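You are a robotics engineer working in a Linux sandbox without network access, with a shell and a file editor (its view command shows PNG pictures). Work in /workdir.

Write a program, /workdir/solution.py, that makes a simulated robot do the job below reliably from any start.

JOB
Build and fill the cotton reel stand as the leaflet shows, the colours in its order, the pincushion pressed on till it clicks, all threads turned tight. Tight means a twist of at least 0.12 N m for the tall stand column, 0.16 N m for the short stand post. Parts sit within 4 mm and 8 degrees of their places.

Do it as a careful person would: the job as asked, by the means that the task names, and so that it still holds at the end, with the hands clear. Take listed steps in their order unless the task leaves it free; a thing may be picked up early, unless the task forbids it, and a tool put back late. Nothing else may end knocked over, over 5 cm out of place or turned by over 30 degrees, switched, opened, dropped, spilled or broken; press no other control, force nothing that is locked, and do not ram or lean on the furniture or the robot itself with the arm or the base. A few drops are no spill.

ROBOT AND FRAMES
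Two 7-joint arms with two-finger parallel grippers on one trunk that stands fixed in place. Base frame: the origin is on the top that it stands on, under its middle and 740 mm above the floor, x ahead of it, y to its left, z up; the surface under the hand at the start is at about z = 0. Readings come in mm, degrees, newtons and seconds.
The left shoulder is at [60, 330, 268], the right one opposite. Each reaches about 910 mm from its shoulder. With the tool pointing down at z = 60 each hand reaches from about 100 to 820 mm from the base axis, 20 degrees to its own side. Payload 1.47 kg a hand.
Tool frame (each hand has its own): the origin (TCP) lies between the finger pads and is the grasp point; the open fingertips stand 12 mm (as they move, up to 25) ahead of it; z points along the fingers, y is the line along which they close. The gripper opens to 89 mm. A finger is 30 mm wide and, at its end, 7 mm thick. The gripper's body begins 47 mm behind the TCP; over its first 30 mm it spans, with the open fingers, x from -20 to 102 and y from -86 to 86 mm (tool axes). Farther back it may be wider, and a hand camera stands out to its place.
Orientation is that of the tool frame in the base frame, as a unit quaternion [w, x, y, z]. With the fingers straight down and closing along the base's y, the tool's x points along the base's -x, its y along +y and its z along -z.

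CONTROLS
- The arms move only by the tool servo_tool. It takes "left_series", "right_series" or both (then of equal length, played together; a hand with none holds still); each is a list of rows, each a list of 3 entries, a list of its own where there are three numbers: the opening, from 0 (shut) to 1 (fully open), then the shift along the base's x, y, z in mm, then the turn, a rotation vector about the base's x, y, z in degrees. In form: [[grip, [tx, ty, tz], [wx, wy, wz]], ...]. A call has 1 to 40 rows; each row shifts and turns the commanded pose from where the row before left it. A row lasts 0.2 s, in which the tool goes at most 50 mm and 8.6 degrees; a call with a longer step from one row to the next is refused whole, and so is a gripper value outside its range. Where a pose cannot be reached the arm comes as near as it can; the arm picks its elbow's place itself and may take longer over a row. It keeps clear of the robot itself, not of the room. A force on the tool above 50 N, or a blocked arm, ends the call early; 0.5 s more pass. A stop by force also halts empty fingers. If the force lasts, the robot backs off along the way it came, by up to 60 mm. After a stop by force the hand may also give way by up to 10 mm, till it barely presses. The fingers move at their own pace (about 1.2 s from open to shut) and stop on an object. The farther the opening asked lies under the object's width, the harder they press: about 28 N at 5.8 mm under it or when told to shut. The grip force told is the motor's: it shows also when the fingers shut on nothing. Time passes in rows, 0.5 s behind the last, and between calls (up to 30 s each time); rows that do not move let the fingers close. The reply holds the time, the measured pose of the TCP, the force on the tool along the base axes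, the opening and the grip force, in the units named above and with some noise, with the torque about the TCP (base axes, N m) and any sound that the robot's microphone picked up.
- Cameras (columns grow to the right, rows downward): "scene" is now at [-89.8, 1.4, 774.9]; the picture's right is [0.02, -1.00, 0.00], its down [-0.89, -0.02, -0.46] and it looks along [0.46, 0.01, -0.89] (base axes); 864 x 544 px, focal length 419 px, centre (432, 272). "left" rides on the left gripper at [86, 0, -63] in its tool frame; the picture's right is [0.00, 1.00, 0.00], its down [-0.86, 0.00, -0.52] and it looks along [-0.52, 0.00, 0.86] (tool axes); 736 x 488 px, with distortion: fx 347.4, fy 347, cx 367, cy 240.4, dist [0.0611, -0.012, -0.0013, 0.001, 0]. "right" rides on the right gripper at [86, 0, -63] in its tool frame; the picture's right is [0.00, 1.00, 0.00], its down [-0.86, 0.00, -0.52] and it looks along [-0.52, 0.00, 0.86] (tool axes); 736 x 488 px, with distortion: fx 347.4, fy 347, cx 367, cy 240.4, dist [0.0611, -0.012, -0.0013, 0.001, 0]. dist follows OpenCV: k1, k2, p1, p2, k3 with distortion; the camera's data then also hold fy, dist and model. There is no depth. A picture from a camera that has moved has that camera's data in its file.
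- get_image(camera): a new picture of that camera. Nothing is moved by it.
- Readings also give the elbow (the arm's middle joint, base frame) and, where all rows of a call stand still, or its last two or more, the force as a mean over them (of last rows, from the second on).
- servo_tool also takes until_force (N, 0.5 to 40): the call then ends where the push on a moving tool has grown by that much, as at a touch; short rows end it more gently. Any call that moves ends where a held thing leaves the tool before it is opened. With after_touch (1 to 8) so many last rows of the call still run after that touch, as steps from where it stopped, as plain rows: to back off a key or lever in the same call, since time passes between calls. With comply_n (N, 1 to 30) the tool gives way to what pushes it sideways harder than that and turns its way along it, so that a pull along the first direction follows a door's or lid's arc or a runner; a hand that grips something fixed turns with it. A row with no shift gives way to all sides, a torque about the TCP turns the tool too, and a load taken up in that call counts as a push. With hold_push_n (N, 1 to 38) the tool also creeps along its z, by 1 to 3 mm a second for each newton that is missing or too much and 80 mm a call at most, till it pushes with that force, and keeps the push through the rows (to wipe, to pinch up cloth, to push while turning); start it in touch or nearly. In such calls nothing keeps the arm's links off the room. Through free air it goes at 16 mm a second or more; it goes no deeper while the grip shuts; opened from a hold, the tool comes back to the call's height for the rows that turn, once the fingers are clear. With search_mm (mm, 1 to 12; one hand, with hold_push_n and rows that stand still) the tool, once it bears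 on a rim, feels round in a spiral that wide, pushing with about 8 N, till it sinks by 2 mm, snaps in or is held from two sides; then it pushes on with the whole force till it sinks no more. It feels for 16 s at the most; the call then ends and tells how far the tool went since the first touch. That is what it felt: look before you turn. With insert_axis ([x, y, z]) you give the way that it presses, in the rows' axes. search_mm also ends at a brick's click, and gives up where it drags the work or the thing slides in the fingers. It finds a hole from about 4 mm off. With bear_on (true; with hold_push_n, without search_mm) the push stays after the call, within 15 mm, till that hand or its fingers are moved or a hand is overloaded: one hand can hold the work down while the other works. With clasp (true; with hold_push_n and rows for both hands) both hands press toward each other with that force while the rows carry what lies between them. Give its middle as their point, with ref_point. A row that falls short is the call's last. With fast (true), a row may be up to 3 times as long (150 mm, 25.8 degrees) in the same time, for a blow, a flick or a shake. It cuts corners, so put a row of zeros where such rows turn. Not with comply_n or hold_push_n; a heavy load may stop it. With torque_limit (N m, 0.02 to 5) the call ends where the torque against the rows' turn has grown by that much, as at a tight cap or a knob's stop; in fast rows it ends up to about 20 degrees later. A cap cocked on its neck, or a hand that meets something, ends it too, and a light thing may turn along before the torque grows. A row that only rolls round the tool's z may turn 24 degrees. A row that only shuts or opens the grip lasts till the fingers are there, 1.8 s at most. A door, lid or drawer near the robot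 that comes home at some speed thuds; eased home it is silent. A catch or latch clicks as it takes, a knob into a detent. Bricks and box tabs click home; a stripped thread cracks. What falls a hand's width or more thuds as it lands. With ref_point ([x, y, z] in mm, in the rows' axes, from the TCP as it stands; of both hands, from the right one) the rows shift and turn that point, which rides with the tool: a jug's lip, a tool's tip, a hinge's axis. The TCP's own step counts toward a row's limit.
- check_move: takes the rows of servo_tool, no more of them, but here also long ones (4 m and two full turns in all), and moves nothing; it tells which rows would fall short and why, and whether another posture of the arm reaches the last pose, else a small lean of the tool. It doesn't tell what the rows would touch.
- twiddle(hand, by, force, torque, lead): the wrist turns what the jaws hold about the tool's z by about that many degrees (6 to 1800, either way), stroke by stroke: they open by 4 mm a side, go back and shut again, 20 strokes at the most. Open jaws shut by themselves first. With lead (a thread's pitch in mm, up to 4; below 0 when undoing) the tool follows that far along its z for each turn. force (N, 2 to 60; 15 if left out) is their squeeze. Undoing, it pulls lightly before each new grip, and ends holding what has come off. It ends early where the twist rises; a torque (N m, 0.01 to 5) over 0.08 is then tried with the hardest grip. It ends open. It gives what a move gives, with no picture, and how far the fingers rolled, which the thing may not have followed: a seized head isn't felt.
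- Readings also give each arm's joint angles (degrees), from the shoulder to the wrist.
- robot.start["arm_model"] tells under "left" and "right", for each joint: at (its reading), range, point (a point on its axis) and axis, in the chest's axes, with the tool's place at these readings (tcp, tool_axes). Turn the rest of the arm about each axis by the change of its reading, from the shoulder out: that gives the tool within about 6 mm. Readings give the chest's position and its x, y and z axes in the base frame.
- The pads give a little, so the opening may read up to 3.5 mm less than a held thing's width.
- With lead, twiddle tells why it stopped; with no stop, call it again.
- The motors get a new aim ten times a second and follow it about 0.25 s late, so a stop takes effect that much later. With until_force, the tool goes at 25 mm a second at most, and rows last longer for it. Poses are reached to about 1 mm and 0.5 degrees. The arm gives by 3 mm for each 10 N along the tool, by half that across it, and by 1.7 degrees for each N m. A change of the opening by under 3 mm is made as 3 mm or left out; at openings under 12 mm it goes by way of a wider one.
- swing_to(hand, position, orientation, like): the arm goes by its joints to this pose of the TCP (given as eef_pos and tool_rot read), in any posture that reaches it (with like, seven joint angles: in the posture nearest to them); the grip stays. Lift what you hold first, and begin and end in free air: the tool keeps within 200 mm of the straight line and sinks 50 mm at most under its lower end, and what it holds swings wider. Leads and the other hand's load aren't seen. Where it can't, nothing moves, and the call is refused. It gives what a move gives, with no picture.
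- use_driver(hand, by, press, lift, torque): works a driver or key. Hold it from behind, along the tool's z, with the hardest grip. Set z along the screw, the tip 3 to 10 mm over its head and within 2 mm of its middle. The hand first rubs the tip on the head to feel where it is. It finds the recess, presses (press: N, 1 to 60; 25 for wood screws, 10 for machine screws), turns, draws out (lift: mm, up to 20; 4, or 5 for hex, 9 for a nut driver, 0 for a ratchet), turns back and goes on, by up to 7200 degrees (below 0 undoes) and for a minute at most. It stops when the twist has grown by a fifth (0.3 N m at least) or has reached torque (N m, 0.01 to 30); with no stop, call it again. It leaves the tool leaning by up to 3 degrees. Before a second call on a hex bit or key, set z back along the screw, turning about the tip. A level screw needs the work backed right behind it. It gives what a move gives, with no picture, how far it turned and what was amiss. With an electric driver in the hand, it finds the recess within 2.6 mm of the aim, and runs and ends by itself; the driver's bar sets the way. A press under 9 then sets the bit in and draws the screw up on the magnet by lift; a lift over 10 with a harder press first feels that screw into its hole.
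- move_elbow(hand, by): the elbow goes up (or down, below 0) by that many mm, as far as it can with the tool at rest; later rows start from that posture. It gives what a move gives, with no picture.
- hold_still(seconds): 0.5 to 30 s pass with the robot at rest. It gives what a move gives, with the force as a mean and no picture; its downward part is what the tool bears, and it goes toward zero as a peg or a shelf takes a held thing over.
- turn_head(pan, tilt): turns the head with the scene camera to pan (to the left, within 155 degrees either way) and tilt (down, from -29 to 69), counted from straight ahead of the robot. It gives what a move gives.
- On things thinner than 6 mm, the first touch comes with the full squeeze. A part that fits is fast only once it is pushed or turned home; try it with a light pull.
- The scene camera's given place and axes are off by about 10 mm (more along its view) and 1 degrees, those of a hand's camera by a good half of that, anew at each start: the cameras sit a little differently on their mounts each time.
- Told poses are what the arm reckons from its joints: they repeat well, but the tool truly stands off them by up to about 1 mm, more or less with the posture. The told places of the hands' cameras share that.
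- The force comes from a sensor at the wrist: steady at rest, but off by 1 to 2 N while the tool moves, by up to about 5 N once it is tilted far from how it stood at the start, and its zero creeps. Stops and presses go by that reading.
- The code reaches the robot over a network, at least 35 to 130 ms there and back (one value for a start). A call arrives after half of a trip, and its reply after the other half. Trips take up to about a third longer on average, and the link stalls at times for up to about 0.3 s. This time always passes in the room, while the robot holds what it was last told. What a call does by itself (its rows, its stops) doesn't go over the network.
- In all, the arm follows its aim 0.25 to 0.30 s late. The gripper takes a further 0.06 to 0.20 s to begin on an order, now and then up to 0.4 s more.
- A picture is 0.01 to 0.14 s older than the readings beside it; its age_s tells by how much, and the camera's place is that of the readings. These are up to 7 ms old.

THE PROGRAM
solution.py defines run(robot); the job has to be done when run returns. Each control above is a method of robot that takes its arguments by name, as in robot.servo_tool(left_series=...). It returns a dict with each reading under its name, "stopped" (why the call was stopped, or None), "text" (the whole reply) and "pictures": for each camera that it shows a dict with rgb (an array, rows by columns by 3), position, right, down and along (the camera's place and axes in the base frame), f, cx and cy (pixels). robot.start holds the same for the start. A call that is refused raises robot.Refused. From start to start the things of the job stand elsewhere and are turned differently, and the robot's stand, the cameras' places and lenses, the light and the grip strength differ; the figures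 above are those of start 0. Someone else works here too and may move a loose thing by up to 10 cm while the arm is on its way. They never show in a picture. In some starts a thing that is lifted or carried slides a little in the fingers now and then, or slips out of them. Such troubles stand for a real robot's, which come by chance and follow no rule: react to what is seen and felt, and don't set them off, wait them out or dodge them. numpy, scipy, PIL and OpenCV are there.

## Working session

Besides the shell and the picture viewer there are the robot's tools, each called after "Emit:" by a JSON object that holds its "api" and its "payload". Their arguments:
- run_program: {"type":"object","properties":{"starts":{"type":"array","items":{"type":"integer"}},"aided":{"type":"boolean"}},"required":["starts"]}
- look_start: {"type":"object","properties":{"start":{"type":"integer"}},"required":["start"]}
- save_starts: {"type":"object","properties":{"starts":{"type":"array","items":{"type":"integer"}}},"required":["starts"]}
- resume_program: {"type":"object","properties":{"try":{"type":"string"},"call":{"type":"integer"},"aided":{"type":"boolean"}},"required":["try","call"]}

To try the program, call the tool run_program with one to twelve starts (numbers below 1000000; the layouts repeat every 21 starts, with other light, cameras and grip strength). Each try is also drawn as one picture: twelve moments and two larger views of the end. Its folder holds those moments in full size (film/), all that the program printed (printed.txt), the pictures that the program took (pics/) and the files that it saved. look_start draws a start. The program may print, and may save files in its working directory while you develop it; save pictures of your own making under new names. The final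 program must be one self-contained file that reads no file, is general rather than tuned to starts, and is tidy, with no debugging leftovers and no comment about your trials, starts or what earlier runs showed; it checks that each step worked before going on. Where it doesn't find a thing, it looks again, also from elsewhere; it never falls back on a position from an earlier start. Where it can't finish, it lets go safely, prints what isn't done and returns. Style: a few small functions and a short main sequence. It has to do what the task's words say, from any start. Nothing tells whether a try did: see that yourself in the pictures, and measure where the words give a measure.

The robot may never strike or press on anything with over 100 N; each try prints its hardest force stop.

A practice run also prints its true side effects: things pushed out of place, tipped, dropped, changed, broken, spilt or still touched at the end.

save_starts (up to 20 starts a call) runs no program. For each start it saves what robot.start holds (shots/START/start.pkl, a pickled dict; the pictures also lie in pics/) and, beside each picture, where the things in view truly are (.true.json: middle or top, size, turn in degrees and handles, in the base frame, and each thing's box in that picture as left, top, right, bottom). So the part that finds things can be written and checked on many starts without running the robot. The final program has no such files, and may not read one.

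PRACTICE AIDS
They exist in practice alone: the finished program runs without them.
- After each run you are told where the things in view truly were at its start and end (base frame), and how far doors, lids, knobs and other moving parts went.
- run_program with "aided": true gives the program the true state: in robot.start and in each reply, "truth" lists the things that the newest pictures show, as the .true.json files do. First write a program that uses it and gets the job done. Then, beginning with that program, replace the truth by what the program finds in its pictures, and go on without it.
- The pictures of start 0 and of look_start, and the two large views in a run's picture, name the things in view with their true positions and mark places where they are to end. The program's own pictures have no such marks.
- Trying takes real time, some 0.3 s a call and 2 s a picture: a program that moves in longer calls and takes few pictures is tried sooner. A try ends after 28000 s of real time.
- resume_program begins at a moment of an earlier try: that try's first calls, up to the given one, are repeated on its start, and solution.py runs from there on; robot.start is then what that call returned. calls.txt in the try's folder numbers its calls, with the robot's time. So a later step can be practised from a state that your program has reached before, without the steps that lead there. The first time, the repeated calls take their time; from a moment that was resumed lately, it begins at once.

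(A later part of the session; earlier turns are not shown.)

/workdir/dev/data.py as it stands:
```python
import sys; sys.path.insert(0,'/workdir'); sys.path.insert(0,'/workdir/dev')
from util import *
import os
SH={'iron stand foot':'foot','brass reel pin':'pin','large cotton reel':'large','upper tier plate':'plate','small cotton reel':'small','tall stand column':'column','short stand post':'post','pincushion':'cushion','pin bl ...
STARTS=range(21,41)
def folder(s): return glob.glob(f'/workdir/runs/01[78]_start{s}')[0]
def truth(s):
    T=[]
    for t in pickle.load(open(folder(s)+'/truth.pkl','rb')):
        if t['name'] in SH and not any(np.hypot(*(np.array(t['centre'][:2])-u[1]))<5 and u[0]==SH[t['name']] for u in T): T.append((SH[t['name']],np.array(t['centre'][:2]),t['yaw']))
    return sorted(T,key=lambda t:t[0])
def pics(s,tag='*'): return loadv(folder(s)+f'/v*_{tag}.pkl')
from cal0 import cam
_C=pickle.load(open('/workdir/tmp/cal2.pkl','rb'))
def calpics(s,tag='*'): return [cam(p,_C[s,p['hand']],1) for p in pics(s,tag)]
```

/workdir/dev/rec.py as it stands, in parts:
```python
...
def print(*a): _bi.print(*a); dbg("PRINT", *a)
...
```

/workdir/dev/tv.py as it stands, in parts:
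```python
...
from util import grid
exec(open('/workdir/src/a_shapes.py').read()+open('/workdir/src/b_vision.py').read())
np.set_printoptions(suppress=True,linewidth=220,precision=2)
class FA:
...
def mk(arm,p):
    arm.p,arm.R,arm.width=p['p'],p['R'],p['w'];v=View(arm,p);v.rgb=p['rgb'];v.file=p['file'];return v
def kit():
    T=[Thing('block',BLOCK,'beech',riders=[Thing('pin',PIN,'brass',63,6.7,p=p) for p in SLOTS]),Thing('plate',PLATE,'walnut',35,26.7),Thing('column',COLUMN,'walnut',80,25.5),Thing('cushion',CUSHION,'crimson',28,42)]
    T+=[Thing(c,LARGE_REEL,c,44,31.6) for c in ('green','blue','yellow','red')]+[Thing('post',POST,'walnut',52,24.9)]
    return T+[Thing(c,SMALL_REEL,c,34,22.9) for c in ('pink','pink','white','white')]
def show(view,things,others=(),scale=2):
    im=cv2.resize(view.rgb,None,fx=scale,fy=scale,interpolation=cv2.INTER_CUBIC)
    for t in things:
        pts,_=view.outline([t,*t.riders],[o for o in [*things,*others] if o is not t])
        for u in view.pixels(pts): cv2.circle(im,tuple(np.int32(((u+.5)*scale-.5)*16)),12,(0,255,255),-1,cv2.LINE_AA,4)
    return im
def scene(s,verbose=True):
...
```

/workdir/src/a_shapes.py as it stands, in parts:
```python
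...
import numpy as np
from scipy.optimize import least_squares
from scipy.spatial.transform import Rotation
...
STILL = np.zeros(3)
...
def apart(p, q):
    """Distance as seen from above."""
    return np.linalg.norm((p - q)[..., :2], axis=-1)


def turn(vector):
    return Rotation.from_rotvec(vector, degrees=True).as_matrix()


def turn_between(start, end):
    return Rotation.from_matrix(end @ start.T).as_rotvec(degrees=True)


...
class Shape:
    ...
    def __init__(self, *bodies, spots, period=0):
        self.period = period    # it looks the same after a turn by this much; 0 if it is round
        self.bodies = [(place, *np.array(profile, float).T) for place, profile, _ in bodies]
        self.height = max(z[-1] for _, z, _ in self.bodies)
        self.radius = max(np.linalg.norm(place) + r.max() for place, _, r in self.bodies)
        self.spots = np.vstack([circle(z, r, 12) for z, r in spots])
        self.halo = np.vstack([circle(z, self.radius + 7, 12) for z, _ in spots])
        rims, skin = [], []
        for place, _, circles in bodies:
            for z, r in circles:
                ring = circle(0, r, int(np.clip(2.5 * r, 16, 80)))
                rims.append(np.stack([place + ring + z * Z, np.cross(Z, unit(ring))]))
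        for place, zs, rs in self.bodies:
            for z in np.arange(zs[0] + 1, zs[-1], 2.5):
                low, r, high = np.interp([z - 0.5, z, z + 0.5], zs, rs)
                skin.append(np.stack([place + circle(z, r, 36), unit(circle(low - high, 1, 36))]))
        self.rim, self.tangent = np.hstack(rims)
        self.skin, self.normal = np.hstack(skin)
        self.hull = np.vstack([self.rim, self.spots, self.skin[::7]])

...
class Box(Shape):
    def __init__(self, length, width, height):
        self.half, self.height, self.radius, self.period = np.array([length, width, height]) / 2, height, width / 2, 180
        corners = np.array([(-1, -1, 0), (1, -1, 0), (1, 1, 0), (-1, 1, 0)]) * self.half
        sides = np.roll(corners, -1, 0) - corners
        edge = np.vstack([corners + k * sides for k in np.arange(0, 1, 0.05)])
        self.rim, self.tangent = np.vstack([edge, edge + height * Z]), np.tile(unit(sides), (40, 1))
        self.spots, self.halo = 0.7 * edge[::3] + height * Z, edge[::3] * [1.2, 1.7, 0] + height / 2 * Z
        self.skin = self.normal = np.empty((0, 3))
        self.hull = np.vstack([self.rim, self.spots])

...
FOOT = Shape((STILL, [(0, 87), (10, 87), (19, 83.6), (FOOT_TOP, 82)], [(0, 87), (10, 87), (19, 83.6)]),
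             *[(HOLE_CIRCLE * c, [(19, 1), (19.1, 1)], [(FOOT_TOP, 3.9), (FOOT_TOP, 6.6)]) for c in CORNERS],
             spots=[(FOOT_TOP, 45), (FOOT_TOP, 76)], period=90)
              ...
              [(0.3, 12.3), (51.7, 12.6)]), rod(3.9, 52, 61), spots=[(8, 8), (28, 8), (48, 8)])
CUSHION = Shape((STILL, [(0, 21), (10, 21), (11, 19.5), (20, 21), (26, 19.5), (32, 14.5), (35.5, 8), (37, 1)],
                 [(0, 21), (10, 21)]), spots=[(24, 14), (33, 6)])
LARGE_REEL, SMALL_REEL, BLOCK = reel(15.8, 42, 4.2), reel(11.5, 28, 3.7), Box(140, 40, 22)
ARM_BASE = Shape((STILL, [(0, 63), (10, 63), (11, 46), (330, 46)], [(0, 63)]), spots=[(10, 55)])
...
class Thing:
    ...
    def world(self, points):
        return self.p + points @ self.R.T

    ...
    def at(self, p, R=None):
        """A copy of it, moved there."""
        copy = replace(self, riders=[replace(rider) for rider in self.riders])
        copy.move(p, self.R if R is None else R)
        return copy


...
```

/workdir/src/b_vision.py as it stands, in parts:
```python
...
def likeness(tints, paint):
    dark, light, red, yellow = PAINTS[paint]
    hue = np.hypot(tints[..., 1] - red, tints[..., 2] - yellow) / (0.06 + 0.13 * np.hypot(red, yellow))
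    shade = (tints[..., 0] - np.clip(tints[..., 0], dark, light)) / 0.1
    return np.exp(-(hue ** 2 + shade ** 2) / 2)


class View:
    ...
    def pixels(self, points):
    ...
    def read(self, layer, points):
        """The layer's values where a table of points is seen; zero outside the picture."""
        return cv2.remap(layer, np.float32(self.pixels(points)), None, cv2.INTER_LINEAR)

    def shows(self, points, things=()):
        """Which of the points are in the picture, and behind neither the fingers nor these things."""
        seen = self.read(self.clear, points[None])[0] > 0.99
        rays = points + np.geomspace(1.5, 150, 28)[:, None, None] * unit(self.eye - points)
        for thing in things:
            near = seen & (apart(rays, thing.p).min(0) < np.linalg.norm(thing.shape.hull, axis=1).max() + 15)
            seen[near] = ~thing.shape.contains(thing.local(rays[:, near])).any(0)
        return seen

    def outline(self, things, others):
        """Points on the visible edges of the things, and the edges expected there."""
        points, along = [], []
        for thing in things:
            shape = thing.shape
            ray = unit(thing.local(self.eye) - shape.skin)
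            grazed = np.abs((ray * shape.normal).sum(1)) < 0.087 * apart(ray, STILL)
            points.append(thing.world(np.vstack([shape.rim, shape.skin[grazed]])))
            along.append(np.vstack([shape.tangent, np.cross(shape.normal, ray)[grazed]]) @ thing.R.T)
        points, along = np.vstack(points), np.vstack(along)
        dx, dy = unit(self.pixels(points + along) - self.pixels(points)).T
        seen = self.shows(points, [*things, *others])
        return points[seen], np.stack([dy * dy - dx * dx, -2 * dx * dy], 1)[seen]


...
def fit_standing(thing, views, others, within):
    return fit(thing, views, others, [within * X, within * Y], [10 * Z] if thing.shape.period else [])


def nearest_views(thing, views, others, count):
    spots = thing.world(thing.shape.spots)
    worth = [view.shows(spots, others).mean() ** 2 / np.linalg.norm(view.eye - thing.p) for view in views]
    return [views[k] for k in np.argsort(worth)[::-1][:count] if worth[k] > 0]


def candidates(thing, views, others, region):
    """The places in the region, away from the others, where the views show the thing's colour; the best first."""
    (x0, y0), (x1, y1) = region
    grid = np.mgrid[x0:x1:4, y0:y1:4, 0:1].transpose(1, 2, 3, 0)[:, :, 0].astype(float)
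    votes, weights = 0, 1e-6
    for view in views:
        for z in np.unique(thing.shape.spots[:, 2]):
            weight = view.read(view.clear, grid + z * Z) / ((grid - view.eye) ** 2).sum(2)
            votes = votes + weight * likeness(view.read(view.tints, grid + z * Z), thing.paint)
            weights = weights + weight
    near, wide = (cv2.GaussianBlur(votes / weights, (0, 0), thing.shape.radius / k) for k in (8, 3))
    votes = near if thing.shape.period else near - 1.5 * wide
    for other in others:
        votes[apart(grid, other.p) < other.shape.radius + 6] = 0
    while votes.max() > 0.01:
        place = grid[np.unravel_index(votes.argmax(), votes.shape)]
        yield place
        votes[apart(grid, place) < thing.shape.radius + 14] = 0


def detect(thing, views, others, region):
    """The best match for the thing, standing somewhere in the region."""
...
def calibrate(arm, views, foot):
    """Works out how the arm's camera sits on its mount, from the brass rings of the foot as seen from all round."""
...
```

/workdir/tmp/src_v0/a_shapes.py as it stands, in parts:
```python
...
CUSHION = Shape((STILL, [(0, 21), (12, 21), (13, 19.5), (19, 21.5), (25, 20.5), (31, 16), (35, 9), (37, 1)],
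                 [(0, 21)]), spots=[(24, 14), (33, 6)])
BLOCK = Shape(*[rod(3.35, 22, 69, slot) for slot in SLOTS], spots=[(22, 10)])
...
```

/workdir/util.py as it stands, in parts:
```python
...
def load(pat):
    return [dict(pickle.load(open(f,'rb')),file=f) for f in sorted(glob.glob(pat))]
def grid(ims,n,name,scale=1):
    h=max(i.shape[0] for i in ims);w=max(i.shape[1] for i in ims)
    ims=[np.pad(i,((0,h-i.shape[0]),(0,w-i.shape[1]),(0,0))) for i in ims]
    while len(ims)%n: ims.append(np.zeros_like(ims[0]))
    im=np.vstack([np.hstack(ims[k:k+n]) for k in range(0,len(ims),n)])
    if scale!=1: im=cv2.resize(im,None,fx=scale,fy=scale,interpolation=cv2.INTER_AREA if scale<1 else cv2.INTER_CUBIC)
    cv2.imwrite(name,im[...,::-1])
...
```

View /workdir/tmp/a.png

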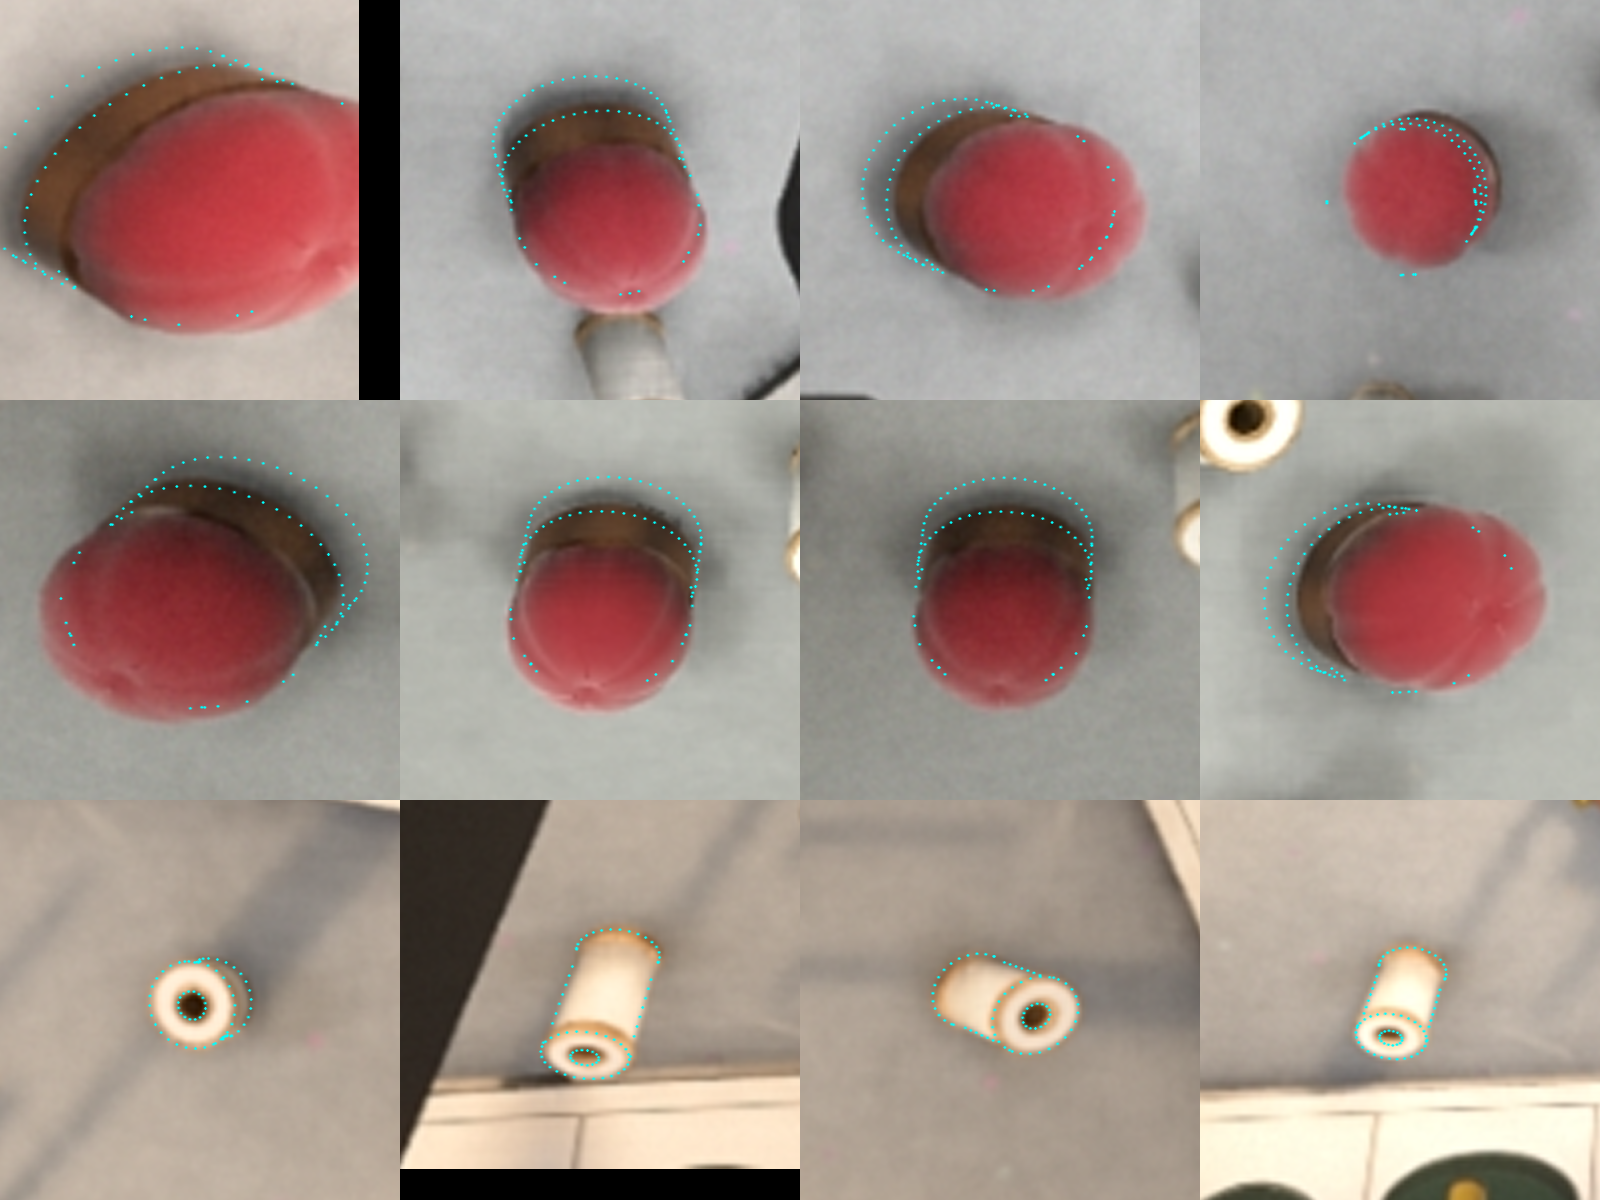

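```bash
cd /workdir && python3 - <<'EOF'
s=open('src/b_vision.py').read()
s=s.replace('''            grazed = np.abs((ray * shape.normal).sum(1)) < 0.087 * apart(ray, STILL)
''','''            front = ((ray * shape.normal).sum(1) > -0.087 * apart(ray, STILL)).reshape(-1, 36)
            grazed = (front & ~minimum_filter(front, footprint=CROSS, mode=("nearest", "wrap"))).ravel()
''')
s=s.replace("grazed = (front & ~minimum_filter(front, footprint=CROSS, mode=(\"nearest\", \"wrap\"))).ravel()",
 "inner = minimum_filter1d(front, 3, 0, mode=\"nearest\") & minimum_filter1d(front, 3, 1, mode=\"wrap\")\n            grazed = (front & ~inner).ravel()")
s=s.replace("cv2.GaussianBlur(votes / weights, (0, 0), thing.shape.radius / k) for k in (8, 3))","cv2.GaussianBlur(votes / weights, (0, 0), thing.shape.span / k) for k in (8, 3))")
s=s.replace("np.linalg.norm(thing.shape.hull, axis=1).max() + 15)","thing.shape.span + thing.shape.height * apart(thing.R[:, 2], STILL) + 1)")
s=s.replace("            near = seen & (apart(rays, thing.p).min(0) < thing.shape.span + thing.shape.height * apart(thing.R[:, 2], STILL) + 1)\n","            near = seen & (apart(rays, thing.p).min(0) < apart(thing.world(thing.shape.hull), thing.p).max())\n")
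open('src/b_vision.py','w').write(s)
s=open('src/a_shapes.py').read()
s=s.replace("from scipy.optimize","from scipy.ndimage import minimum_filter1d\nfrom scipy.optimize")
s=s.replace("        self.radius = max(","        self.radius = self.span = max(")
s=s.replace("        self.half, self.height, self.radius, self.period = np.array([length, width, height]) / 2, height, width / 2, 180\n","        self.half = np.array([length, width, height]) / 2\n        self.period, self.height, self.radius, self.span = 180, height, width / 2, length / 2\n")
s=s.replace("""[(0, 21), (10, 21), (11, 19.5), (20, 21), (26, 19.5), (32, 14.5), (35.5, 8), (37, 1)],
                 [(0, 21), (10, 21)])""","""[(0, 21), (10, 21), (11, 18), (16, 20.3), (21, 21), (26, 20.3), (30, 18), (34, 13.5), (37, 6)],
                 [(0, 21)])""")
open('src/a_shapes.py','w').write(s)
EOF
cat > dev/t.py <<'EOF'
import sys; sys.path.insert(0,'/workdir/dev')
from tv import *
import tv
ims=[]
def crop(v,t,others=(),r=50,scale=4):
    u=v.pixels(t.p+t.shape.height/2*Z);im=show(v,[t],others,scale);x,y=np.int32(u*scale);im=np.pad(im,((r*scale,)*2,(r*scale,)*2,(0,0)))
    return im[y:y+2*r*scale,x:x+2*r*scale]
for s,n in ((27,'cushion'),(31,'cushion'),(40,'white')):
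    V,foot,T=scene(s)
    known=[foot]+[Thing('base',ARM_BASE,'white',p=np.array([60,y,0.])) for y in (-330,330)]
    reg=((-40,foot.p[1]-480),(570,foot.p[1]+480))
    t=[k for k in kit() if k.name==n][0]
    if n=='cushion': 
        t,e,c=detect(t,V,known,reg);print(t.p,e,c,[u for u in T if u[0]==n]);ims+=[crop(v,t) for v in nearest_views(t,V,known,4)]
    else:
        for k in kit()[:-1]:
            k,e,c=detect(k,V,known,reg);known+=[k,*k.riders];print(k.name,k.p.round(),round(e,2),round(c,2))
        for p,_ in zip(candidates(t,V,known,reg),range(20)):
            m=fit_standing(t.at(p),nearest_views(t.at(p),V,known,3),known,14);print(p.round(),m.thing.p.round(),round(m.edge,2),round(m.colour,2))
grid(ims,4,'tmp/a.png')
EOF
python3 dev/t.py
```

```text
27 foot [ 3.9 -0.4  0.5] 0.37 0.62 [-0.4  0.4  0.6] [-0.2  0.4  0.4] 0.9s 2.5s
[ 431.16 -171.01    0.  ] 0.5380280935638241 0.7091112266946007 [('cushion', array([ 432., -172.]), -156.0)]
31 foot [-2.9 -7.7  0.3] 0.34 0.71 [ 0.2 -0.1 -0.1] [ 0.5 -0.1 -0.3] 0.9s 2.4s
[170.78 -94.93   0.  ] 0.5448519185507468 0.7016500562766064 [('cushion', array([170., -95.]), -89.0)]
40 foot [-3.4  0.4 -0.6] 0.40 0.66 [-0.2 -0.3  0.1] [-0.7 -0.1  0. ] 0.8s 2.2s
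block [419. 191.   0.] 0.48 0.72
plate [377. -49.   0.] 0.47 0.53
column [ 253. -176.    0.] 0.56 0.46
cushion [ 473. -290.    0.] 0.56 0.73
green [145. 214.   0.] 0.6 0.73
blue [129. 127.   0.] 0.56 0.57
yellow [293. 156.   0.] 0.58 0.9
red [242. 203.   0.] 0.63 0.86
post [ 204. -249.    0.] 0.45 0.22
pink [ 178. -158.    0.] 0.57 0.64
pink [468.  43.   0.] 0.5 0.84
white [ 488. -159.    0.] 0.55 0.78
[544. 144.   0.] [546. 145.   0.] 0.09 0.54
[ 468. -148.    0.] [ 469. -148.    0.] 0.07 0.2
[ 568. -260.    0.] [ 566. -253.    0.] 0.12 0.63
[552.  52.   0.] [554.  49.   0.] 0.15 0.29
[  60. -400.    0.] [  63. -393.    0.] 0.09 0.31
[-40. 396.   0.] [-37. 391.   0.] 0.09 0.43
[  12. -384.    0.] [  12. -384.    0.] 0 0
[ 64. 248.   0.] [ 59. 246.   0.] 0.01 0.16
[ 276. -188.    0.] [ 279. -197.    0.] 0.02 0.32
[ 128. -372.    0.] [ 137. -381.    0.] 0.01 0.12
[556. -28.   0.] [554. -31.   0.] 0.14 0.33
[ 228. -196.    0.] [ 230. -188.    0.] 0.05 0.32
[  48. -472.    0.] [  51. -471.    0.] 0.01 0.02
[ 356. -448.    0.] [ 353. -443.    0.] 0.04 0.16
[  52. -444.    0.] [  53. -445.    0.] 0.01 0.03
[ 152. -384.    0.] [ 144. -384.    0.] 0.04 0.07
[ -40. -456.    0.] [ -40. -456.    0.] 0 0
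[ -12. -304.    0.] [ -16. -312.    0.] 0.07 0.08
[  96. -108.    0.] [  93. -111.    0.] -0.01 0.26
[ 176. -280.    0.] [ 179. -283.    0.] 0.06 0.27
```

View /workdir/tmp/a.png

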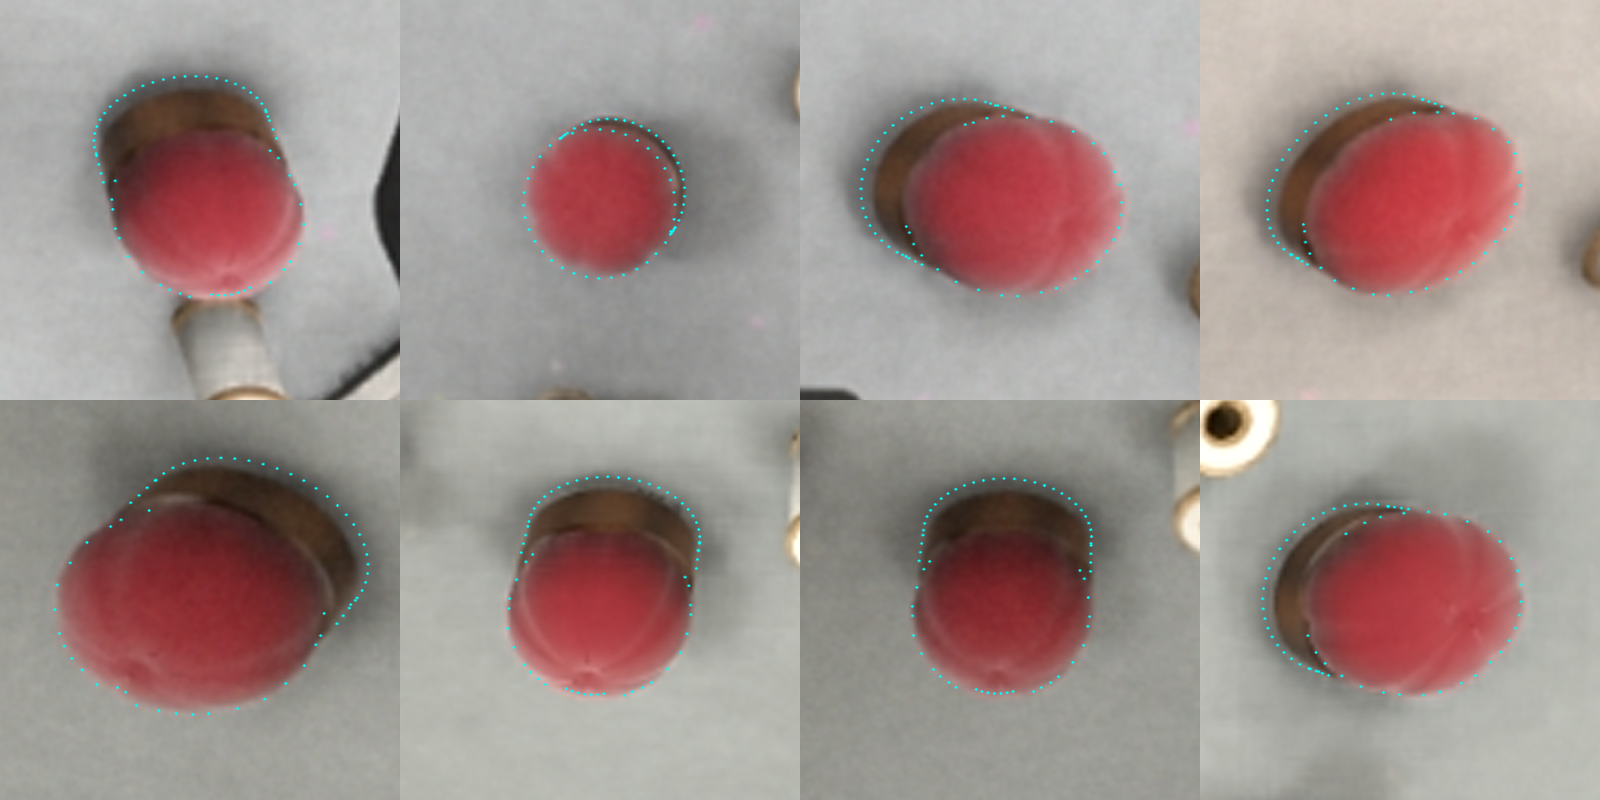

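```bash
cd /workdir && sed -i 's/\[(0, 21), (10, 21), (11, 18)/[(0, 5), (2.4, 21), (10, 21), (11, 18)/; s/                 \[(0, 21)\]), spots=\[(24, 14)/                 [(2.5, 21)]), spots=[(24, 14)/' src/a_shapes.py && cat > dev/t.py <<'EOF'
import sys; sys.path.insert(0,'/workdir/dev')
from tv import *
ims=[]
def crop(v,t,others=(),r=50,scale=4):
    u=v.pixels(t.p+t.shape.height/2*Z);im=show(v,[t],others,scale);x,y=np.int32(u*scale);im=np.pad(im,((r*scale,)*2,(r*scale,)*2,(0,0)))
    return im[y:y+2*r*scale,x:x+2*r*scale]
V,foot,T=scene(40)
t=kit()[-1].at(np.array([330,-253,0.]));N=nearest_views(t,V,[],8)
for v in N: print(np.median(v.read(v.tints,t.world(t.shape.spots)[None])[0],0),fit_standing(t,[v],[],4)[1:])
grid([crop(v,t) for v in N],4,'tmp/a.png')
EOF
python3 dev/t.py
```

```text
40 foot [-3.4  0.4 -0.6] 0.40 0.66 [-0.2 -0.3  0.1] [-0.7 -0.1  0. ] 0.9s 2.3s
[-0.19  0.01  0.01] (np.float64(0.05203414289993761), np.float64(0.08769169002342521))
[ 0.33 -0.05 -0.01] (np.float64(0.4891980948579393), np.float64(0.3365006502680287))
[ 0.33 -0.03 -0.01] (np.float64(0.47555803035804695), np.float64(0.506549610498076))
[0.34 0.   0.01] (np.float64(0.5260080178415296), np.float64(0.6065923763383227))
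[ 0.39 -0.04  0.01] (np.float64(0.3638296409433037), np.float64(0.5047791505163438))
[ 0.25 -0.03 -0.03] (np.float64(0.3211906164363134), np.float64(0.3202112915681134))
[ 0.34 -0.03 -0.01] (np.float64(0.4912484538650809), np.float64(0.41853956969048456))
```

View /workdir/tmp/a.png

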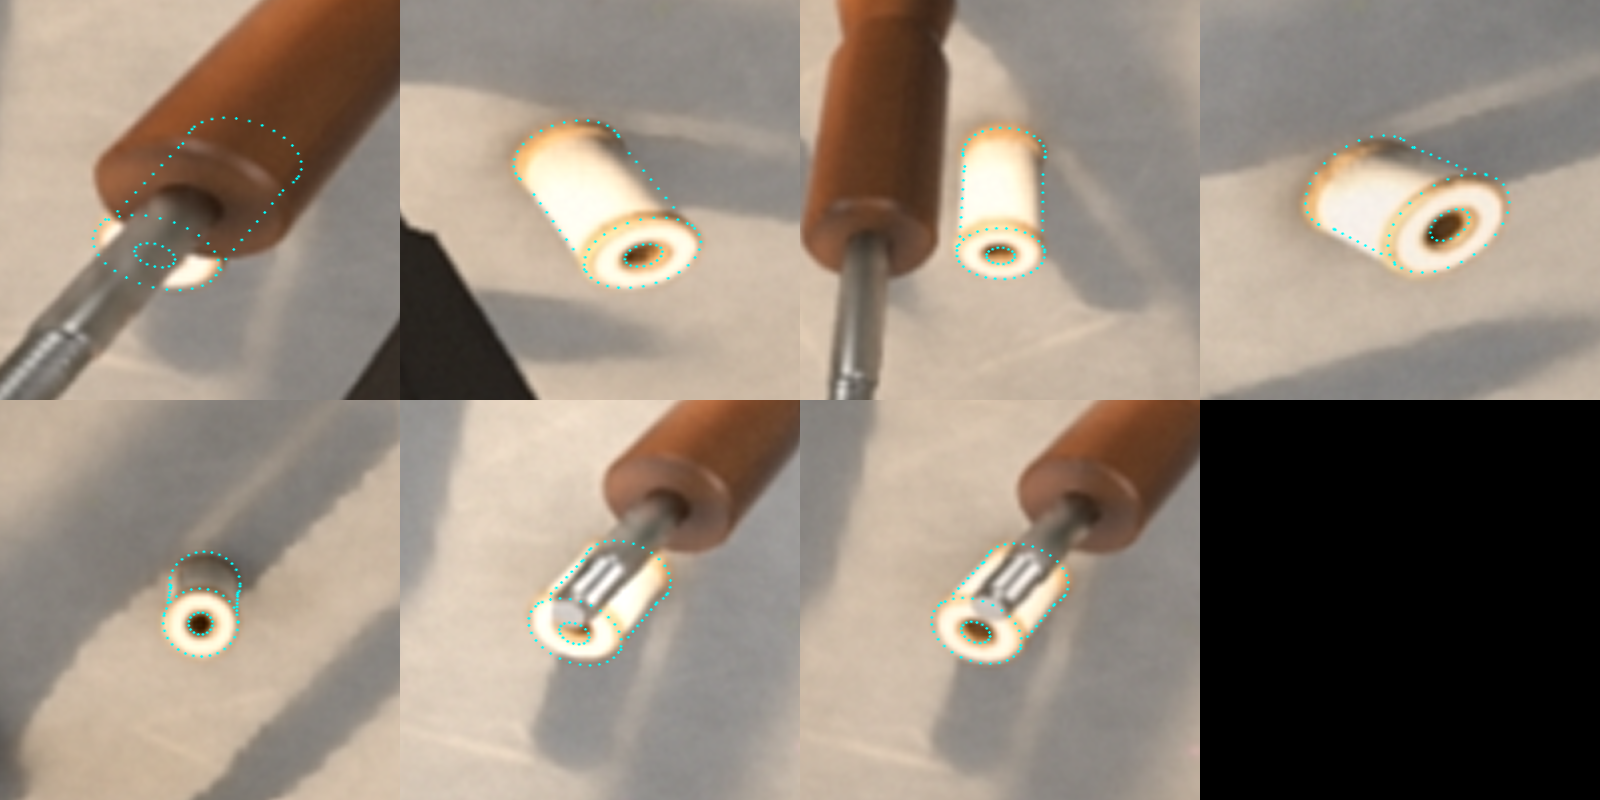

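```bash
cd /workdir && sed -i 's/near - 1.5 \* wide/near - 1.1 * wide/' src/b_vision.py && (python3 dev/tv.py 21 22 23 24 25 26 27 28 29 30 > tmp/o1.txt 2>&1 & python3 dev/tv.py 31 32 33 34 35 36 37 38 39 40 > tmp/o2.txt 2>&1; wait); cat tmp/o1.txt tmp/o2.txt | grep -o '[a-z]* !![^ ]*\|[a-z]* [^ ]*([12][0-9],[0-9-]*)\|NONE\|Error.*\|blo [^ ]*' | tr '\n' ';'; python3 - <<'EOF'
import pickle,json
s=pickle.load(open('/workdir/shots/0/start.pkl','rb'))
print(s.keys()); print(json.dumps(s['arm_model']['left'])[:900]); print({k:v for k,v in s['pictures']['left'].items() if k!='rgb'})
EOF
grep -h "touch\|search\|press" runs/00[78]_start0/log.txt runs/01[01]_start0/log.txt | cut -c1-420 | head -24
```

```text
blo 0.3/0d(54,81);blo 0.7/-0d(44,75);blo 1.0/1d(50,71);blo 0.6/0d(52,83);blo 1.0/-0d(52,80);blo 0.5/-0d(50,86);blo 1.6/0d(51,75);blo -1.0(48,78);blo -1.0(53,82);blo -1.0(53,81);blo 0.6/0d(52,80);blo 0.7/-0d(49,81);blo -1.0(41,78);blo 1.4/0d(54,79);blo -1.0(51,81);blo -1.0(50,84);NONE;blo 1.9/1d(45,74);blo 0.9/-0d(52,78);blo 1.7/-0d(51,85);blo -1.0(48,72);whi !!121.4(12,63);dict_keys(['stopped', 'text', 'clock', 'left_eef_pos', 'left_tool_rot', 'left_ft_force', 'left_torque', 'left_grip_width', 'left_grip_force', 'left_joint angles', 'left_elbow', 'right_eef_pos', 'right_tool_rot', 'right_ft_force', 'right_torque', 'right_grip_width', 'right_grip_force', 'right_joint angles', 'right_elbow', 'chest position', 'chest axes', 'head pan, tilt', 'pictures', 'arm_model'])
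{"at": [40.15, -10.43, -12.74, 119.58, -2.41, 70.62, -151.61], "range": [[-175.0, 175.0], [-116.0, 118.0], [-175.0, 175.0], [-3.0, 181.0], [-175.0, 175.0], [-95.0, 178.0], [-175.0, 175.0]], "point": [[60.0, 330.0, 0.0], [60.0, 330.0, 0.0], [19.5, 364.2, 288.2], [65.4, 340.6, 297.5], [373.7, 177.5, 256.8], [373.7, 177.5, 256.8], [440.6, 141.3, 159.8]], "axis": [[0.0, 0.0, -1.0], [0.6447, 0.7644, 0.0], [0.1384, -0.1167, -0.9835], [0.4631, 0.8854, -0.0399], [-0.8297, 0.4489, 0.3319], [0.4758, 0.8796, -0.0002], [0.0002, 0.0001, 1.0]], "slides": [false, false, false, false, false, false, false], "tcp": [440.5, 141.3, 10.0], "tool_axes": [[-1.0, 0.0003, 0.0002], [0.0003, 1.0, -0.0001], [-0.0002, -0.0001, -1.0]]}
{'position': array([354.6, 140.6, 341.4]), 'right': array([1.e-04, 1.e+00, 4.e-04]), 'down': array([ 8.557e-01, -3.000e-04,  5.174e-01]), 'along': array([ 5.174e-01,  4.000e-04, -8.557e-01]), 'f': 347.4, 'cx': 367.0, 'cy': 240.4, 'fy': 347.0, 'dist': array([ 0.0611, -0.012 , -0.0013,  0.001 ,  0.    ]), 'model': 'radial', 'age_s': 0.039}
touch t 207.0 p [318.   25.6  69.3] f [ 0.  -0.5  1. ] tq [0.07, 0.0, -0.01] w 6.7 27.5 {'stopped': "stopped in row 8 (left hand): the force on the tool changed by as much as was asked; the commanded pose now lies on the row's line, as far along as the tool got"}
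search t 224.3 p [317.3  23.8  66.7] f [1.2 3.3 3.7] tq [0.2, -0.06, -0.01] w 6.7 27.6 {'the left tool went since the first touch': [-0.8, -1.3, -2.4]}
touch t 244.3 p [229.1  28.3  82.7] f [0.  0.1 0.2] tq [0.04, 0.02, -0.02] w 6.7 27.7 {'stopped': "stopped in row 4 (left hand): the force on the tool changed by as much as was asked; the commanded pose now lies on the row's line, as far along as the tool got"}
search t 262.6 p [228.7  31.4  67. ] f [-10.7   0.   10.9] tq [0.03, 0.52, -0.03] w 6.7 27.3 {'the left tool went since the first touch': [-0.4, 3.1, -2.0]}
touch t 242.6 p [313.5 -64.7  69. ] f [ 0.1 -0.2  0.7] tq [0.01, 0.04, 0.0] w 6.7 27.6 {'stopped': "stopped in row 7 (left hand): the force on the tool changed by as much as was asked; the commanded pose now lies on the row's line, as far along as the tool got"}
touch t 261.0 p [223.3 -59.8  81.8] f [ 0.  -0.1  0.8] tq [0.04, -0.02, -0.01] w 6.7 27.8 {'stopped': "stopped in row 5 (left hand): the force on the tool changed by as much as was asked; the commanded pose now lies on the row's line, as far along as the tool got"}
search t 278.2 p [227.6 -60.1  81.3] f [-1.7  1.7  5.4] tq [0.17, 0.03, 0.01] w 6.7 27.8 {'the left tool went since the first touch': [3.9, 0.0, -0.3]}
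touch t 313.9 p [317.7  26.   70.3] f [0. 0. 1.] tq [0.06, 0.0, -0.01] w 31.6 28.3 {'stopped': "stopped in row 15 (left hand): the force on the tool changed by as much as was asked; the commanded pose now lies on the row's line, as far along as the tool got"}
search t 321.3 p [315.6  24.1  64.2] f [-0.3 -0.2  0.7] tq [0.02, 0.03, -0.01] w 31.3 27.8 {'stopped': 'stopped in row 3 (left hand): it sank and bears again, or is held from two sides; the commanded pose is now the measured one', 'the left tool went since the first touch': [-2.1, -1.6, -6.4]}
touch t 341.7 p [224.1 -60.1  64.2] f [-0.1  0.1  0.5] tq [0.0, -0.02, -0.01] w 31.6 27.7 {'stopped': "stopped in row 16 (left hand): the force on the tool changed by as much as was asked; the commanded pose now lies on the row's line, as far along as the tool got"}
touch t 378.6 p [270.6 -17.5 140. ] f [-0.4  0.   0.5] tq [0.03, -0.04, 0.0] w 26.7 27.5 {'stopped': "stopped in row 14 (left hand): the force on the tool changed by as much as was asked; the commanded pose now lies on the row's line, as far along as the tool got"}
search t 384.4 p [271.  -17.8 139.8] f [-0.8  0.5  0.3] tq [0.02, -0.04, -0.01] w 26.7 27.7 {'stopped': 'stopped in row 3 (left hand): it sank and bears again, or is held from two sides; the commanded pose is now the measured one', 'the left tool went since the first touch': [0.7, -0.4, -0.1]}
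touch t 613.9 p [271.4 -16.9 213. ] f [-0.5 -0.9  0.8] tq [0.1, -0.05, 0.0] w 42.0 26.9 {'stopped': "stopped in row 8 (right hand): the force on the tool changed by as much as was asked; the commanded pose now lies on the row's line, as far along as the tool got"}
press 8 t 615.2 p [271.4 -16.8 213. ] f [-1. -1.  1.] tq [0.05, -0.08, 0.0] w 42.0 26.9 {'stopped': "stopped in row 4 (right hand): the force on the tool changed by as much as was asked; the commanded pose now lies on the row's line, as far along as the tool got"}
press 14 t 616.9 p [271.5 -16.8 213. ] f [-1.3 -1.4  0.9] tq [0.04, -0.1, 0.0] w 42.0 26.9 {'stopped': "stopped in row 5 (right hand): the force on the tool changed by as much as was asked; the commanded pose now lies on the row's line, as far along as the tool got"}
press 20 t 619.1 p [271.5 -16.7 213. ] f [-1.4 -2.1  1.1] tq [0.07, -0.06, 0.0] w 42.0 27.1 {'stopped': "stopped in row 7 (right hand): the force on the tool changed by as much as was asked; the commanded pose now lies on the row's line, as far along as the tool got"}
press 26 t 621.5 p [271.3 -17.  211.8] f [-1.2 -2.1  0.3] tq [0.12, -0.12, -0.02] w 42.0 27.2 {'stopped': "stopped in row 8 (right hand): the force on the tool changed by as much as was asked; the commanded pose now lies on the row's line, as far along as the tool got", 'heard': 'snap'}
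```

```bash
cd /workdir && grep -B1 NONE tmp/o2.txt; cat > dev/t.py <<'EOF'
import sys; sys.path.insert(0,'/workdir/dev')
from tv import *
ims=[]
for s in (36,40):
    V,foot,T=scene(s);t=kit()[-1];print([u[1] for u in T if u[0]=='small'])
    grid_=np.mgrid[-40:570:4, foot.p[1]-480:foot.p[1]+480:4, 0:1].transpose(1, 2, 3, 0)[:, :, 0].astype(float)
    votes=0;weights=1e-6
    for view in V:
        w=view.read(view.clear,grid_+28*Z)/((grid_-view.eye)**2).sum(2);votes=votes+w*likeness(view.read(view.tints,grid_+28*Z),'white');weights=weights+w
    ims.append(np.repeat(np.uint8(255*votes/weights)[::-1,::-1,None],3,2))
grid(ims,2,'tmp/a.png',3)
EOF
python3 dev/t.py
```

```text
36 foot [-0.9 -5.2 -0.4] 0.34 0.74 [-0.6 -0.3 -0.2] [-0.2  0.4 -0.4] 1.1s 2.9s
    blo -1.0(50,84) pla 1.2/-0d(54,60) col 1.1(48,55) cus 0.5(61,72) gre 1.1(55,76) blu 1.5(62,72) yel 1.2(57,79) red 0.1(58,83) pos 0.6(47,42) pin 1.2(58,81) pin 0.3(60,80) whi 1.4(54,93) white NONE 12s
36 foot [-0.9 -5.2 -0.4] 0.34 0.74 [-0.6 -0.3 -0.2] [-0.2  0.4 -0.4] 1.0s 2.6s
[array([ 99., -37.]), array([ 254., -109.]), array([229., 233.]), array([146.,  42.])]
40 foot [-3.4  0.4 -0.6] 0.40 0.66 [-0.2 -0.3  0.1] [-0.7 -0.1  0. ] 1.0s 2.2s
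[array([ 179., -158.]), array([ 330., -253.]), array([469.,  44.]), array([ 489., -159.])]
```

View /workdir/tmp/a.png

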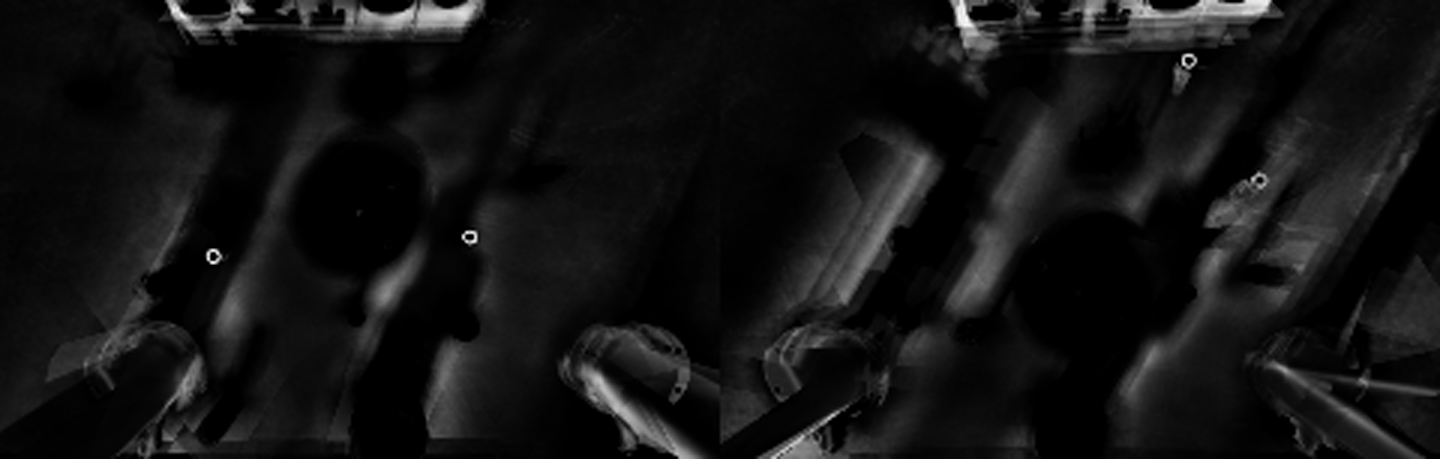

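```bash
cd /workdir && python3 - <<'EOF'
s=open('src/b_vision.py').read()
a=s.index("    near, wide = (cv2.GaussianBlur(votes");b=s.index("    for other in others:\n        votes[")
s=s[:a]+'''    votes = cv2.GaussianBlur(votes / weights, (0, 0), thing.shape.span / 6 if thing.shape.period else 0.6)
    if not thing.shape.period:
        inside, around = ([shift(votes, -p[:2] / 3, order=1, mode="nearest") for p in points]
                          for points in (thing.shape.spots, thing.shape.halo))
        votes = np.percentile(inside, 30, 0) - np.percentile(around, 70, 0)
'''+s[b:]
s=s.replace("grid = np.mgrid[x0:x1:4, y0:y1:4, 0:1]","grid = np.mgrid[x0:x1:3, y0:y1:3, 0:1]")
s=s.replace("votes[apart(grid, place) < thing.shape.radius + 14] = 0","votes[apart(grid, place) < thing.shape.radius + 8] = 0")
open('src/b_vision.py','w').write(s)
s=open('src/a_shapes.py').read()
s=s.replace("import minimum_filter1d","import minimum_filter1d, shift");open('src/a_shapes.py','w').write(s)
EOF
(python3 dev/tv.py 21 22 23 24 25 26 27 28 29 30 > tmp/o1.txt 2>&1 & python3 dev/tv.py 31 32 33 34 35 36 37 38 39 40 > tmp/o2.txt 2>&1; wait); cat tmp/o1.txt tmp/o2.txt | grep -o '[a-z]* !![^ ]*\|[a-z]* [^ ]*([12][0-9],[0-9-]*)\|[a-z]* NONE\|Error.*\| [0-9]*s$' | tr '\n' ';'
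```

```text
 16s; 15s; 14s; 15s; 15s; 15s; 14s; 14s; 13s; 13s; 16s; 15s; 14s; 15s;cus !!3.1(57,67); 15s; 14s; 14s; 14s; 14s; 13s;
```

```bash
cd /workdir && cat > dev/t.py <<'EOF'
import sys; sys.path.insert(0,'/workdir/dev')
from tv import *
np.set_printoptions(precision=4)
for p in data.pics(21)[:12]:
    A=np.array([p['right'],p['down'],p['along']]).T
    print(p['hand'],turn_between(FA().axes,p['R'].T@A).round(3),((p['position']-p['p'])@p['R']).round(2),p['age_s'],Rotation.from_matrix(p['R']).as_quat())
EOF
python3 dev/t.py
```

```text
right [ 0.106  0.096 -0.039] [ 86.1    1.26 -62.64] 0.09 [ 0.9449 -0.301   0.123   0.037 ]
left [0.14  0.005 0.033] [ 86.89   0.02 -63.26] 0.106 [ 0.8578 -0.4969  0.113   0.067 ]
left [0.151 0.136 0.021] [ 86.72   0.59 -63.67] 0.103 [ 0.9863 -0.103   0.128   0.013 ]
left [0.004 0.139 0.017] [ 86.55   0.76 -63.63] 0.1 [ 0.9461  0.297   0.123  -0.04  ]
right [-0.059  0.056  0.024] [ 85.1    0.98 -62.55] 0.079 [ 0.9859  0.103   0.131  -0.014 ]
right [ 0.069  0.158 -0.05 ] [ 84.58   0.22 -63.04] 0.096 [ 0.8589  0.496   0.111  -0.063 ]
right [-0.037 -0.028 -0.068] [ 86.92   1.01 -61.62] 0.09 [ 0.8906 -0.4548  0.      0.001 ]
right [ 0.035 -0.064  0.069] [ 85.     1.9  -62.83] 0.103 [0.9999 0.01   0.001  0.    ]
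right [-0.062  0.117  0.081] [ 84.71  -0.06 -63.  ] 0.104 [ 0.8701  0.4621  0.152  -0.079 ]
right [-0.058  0.055 -0.041] [ 85.21  -0.26 -62.34] 0.088 [ 0.8838  0.4679  0.     -0.002 ]
right [-0.023  0.053  0.013] [ 85.28  -1.18 -62.86] 0.075 [ 0.5662  0.8243  0.     -0.001 ]
right [-0.068  0.    -0.093] [ 86.2   -1.31 -62.36] 0.096 [0.124  0.9923 0.002  0.    ]
```

```bash
cd /workdir && cat > dev/t.py <<'EOF'
import sys; sys.path.insert(0,'/workdir/dev')
import tv
from tv import *
from util import load
import scipy.optimize as so
res=[]
def ls(*a,**k):
    r=so.least_squares(*a,**k);res.append(r.fun[:-6]);return r
tv.least_squares=ls
sets=[('005',load('/workdir/runs/005_start0/foot_*'),(271,-18,-93))]+[(s,data.pics(s),[(*t[1],t[2]) for t in data.truth(s) if t[0]=='foot'][0]) for s in (21,22,25,27,31,34)]
for name,P,F in sets:
    out=[]
    for mode in range(3):
        for h in ('left','right'):
            A=FA();V=[]
            for p in P:
                if p['hand']!=h: continue
                p=dict(p)
                if mode>=1: p['R']=np.array([p['right'],p['down'],p['along']]).T@A.axes.T
                if mode==2: p['p']=p['position']-p['R']@A.eye
                V.append(mk(A,p))
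            calibrate(A,V,Thing('foot',FOOT,'iron',p=np.array([*F[:2],0.]),R=turn(F[2]*Z)));out.append(np.mean(np.abs(res[-1])))
    print(name,np.round(out,2))
EOF
python3 dev/t.py
```

```text
005 [0.29 0.3  0.23 0.27 0.25 0.25]
21 [0.24 0.42 0.28 0.37 0.29 0.32]
22 [0.2  0.3  0.23 0.51 0.26 0.57]
25 [0.2  0.28 0.11 0.29 0.21 0.36]
27 [0.26 0.31 0.27 0.28 0.31 0.23]
31 [0.18 0.23 0.18 0.23 0.24 0.29]
34 [0.31 0.26 0.26 0.21 0.15 0.18]
```

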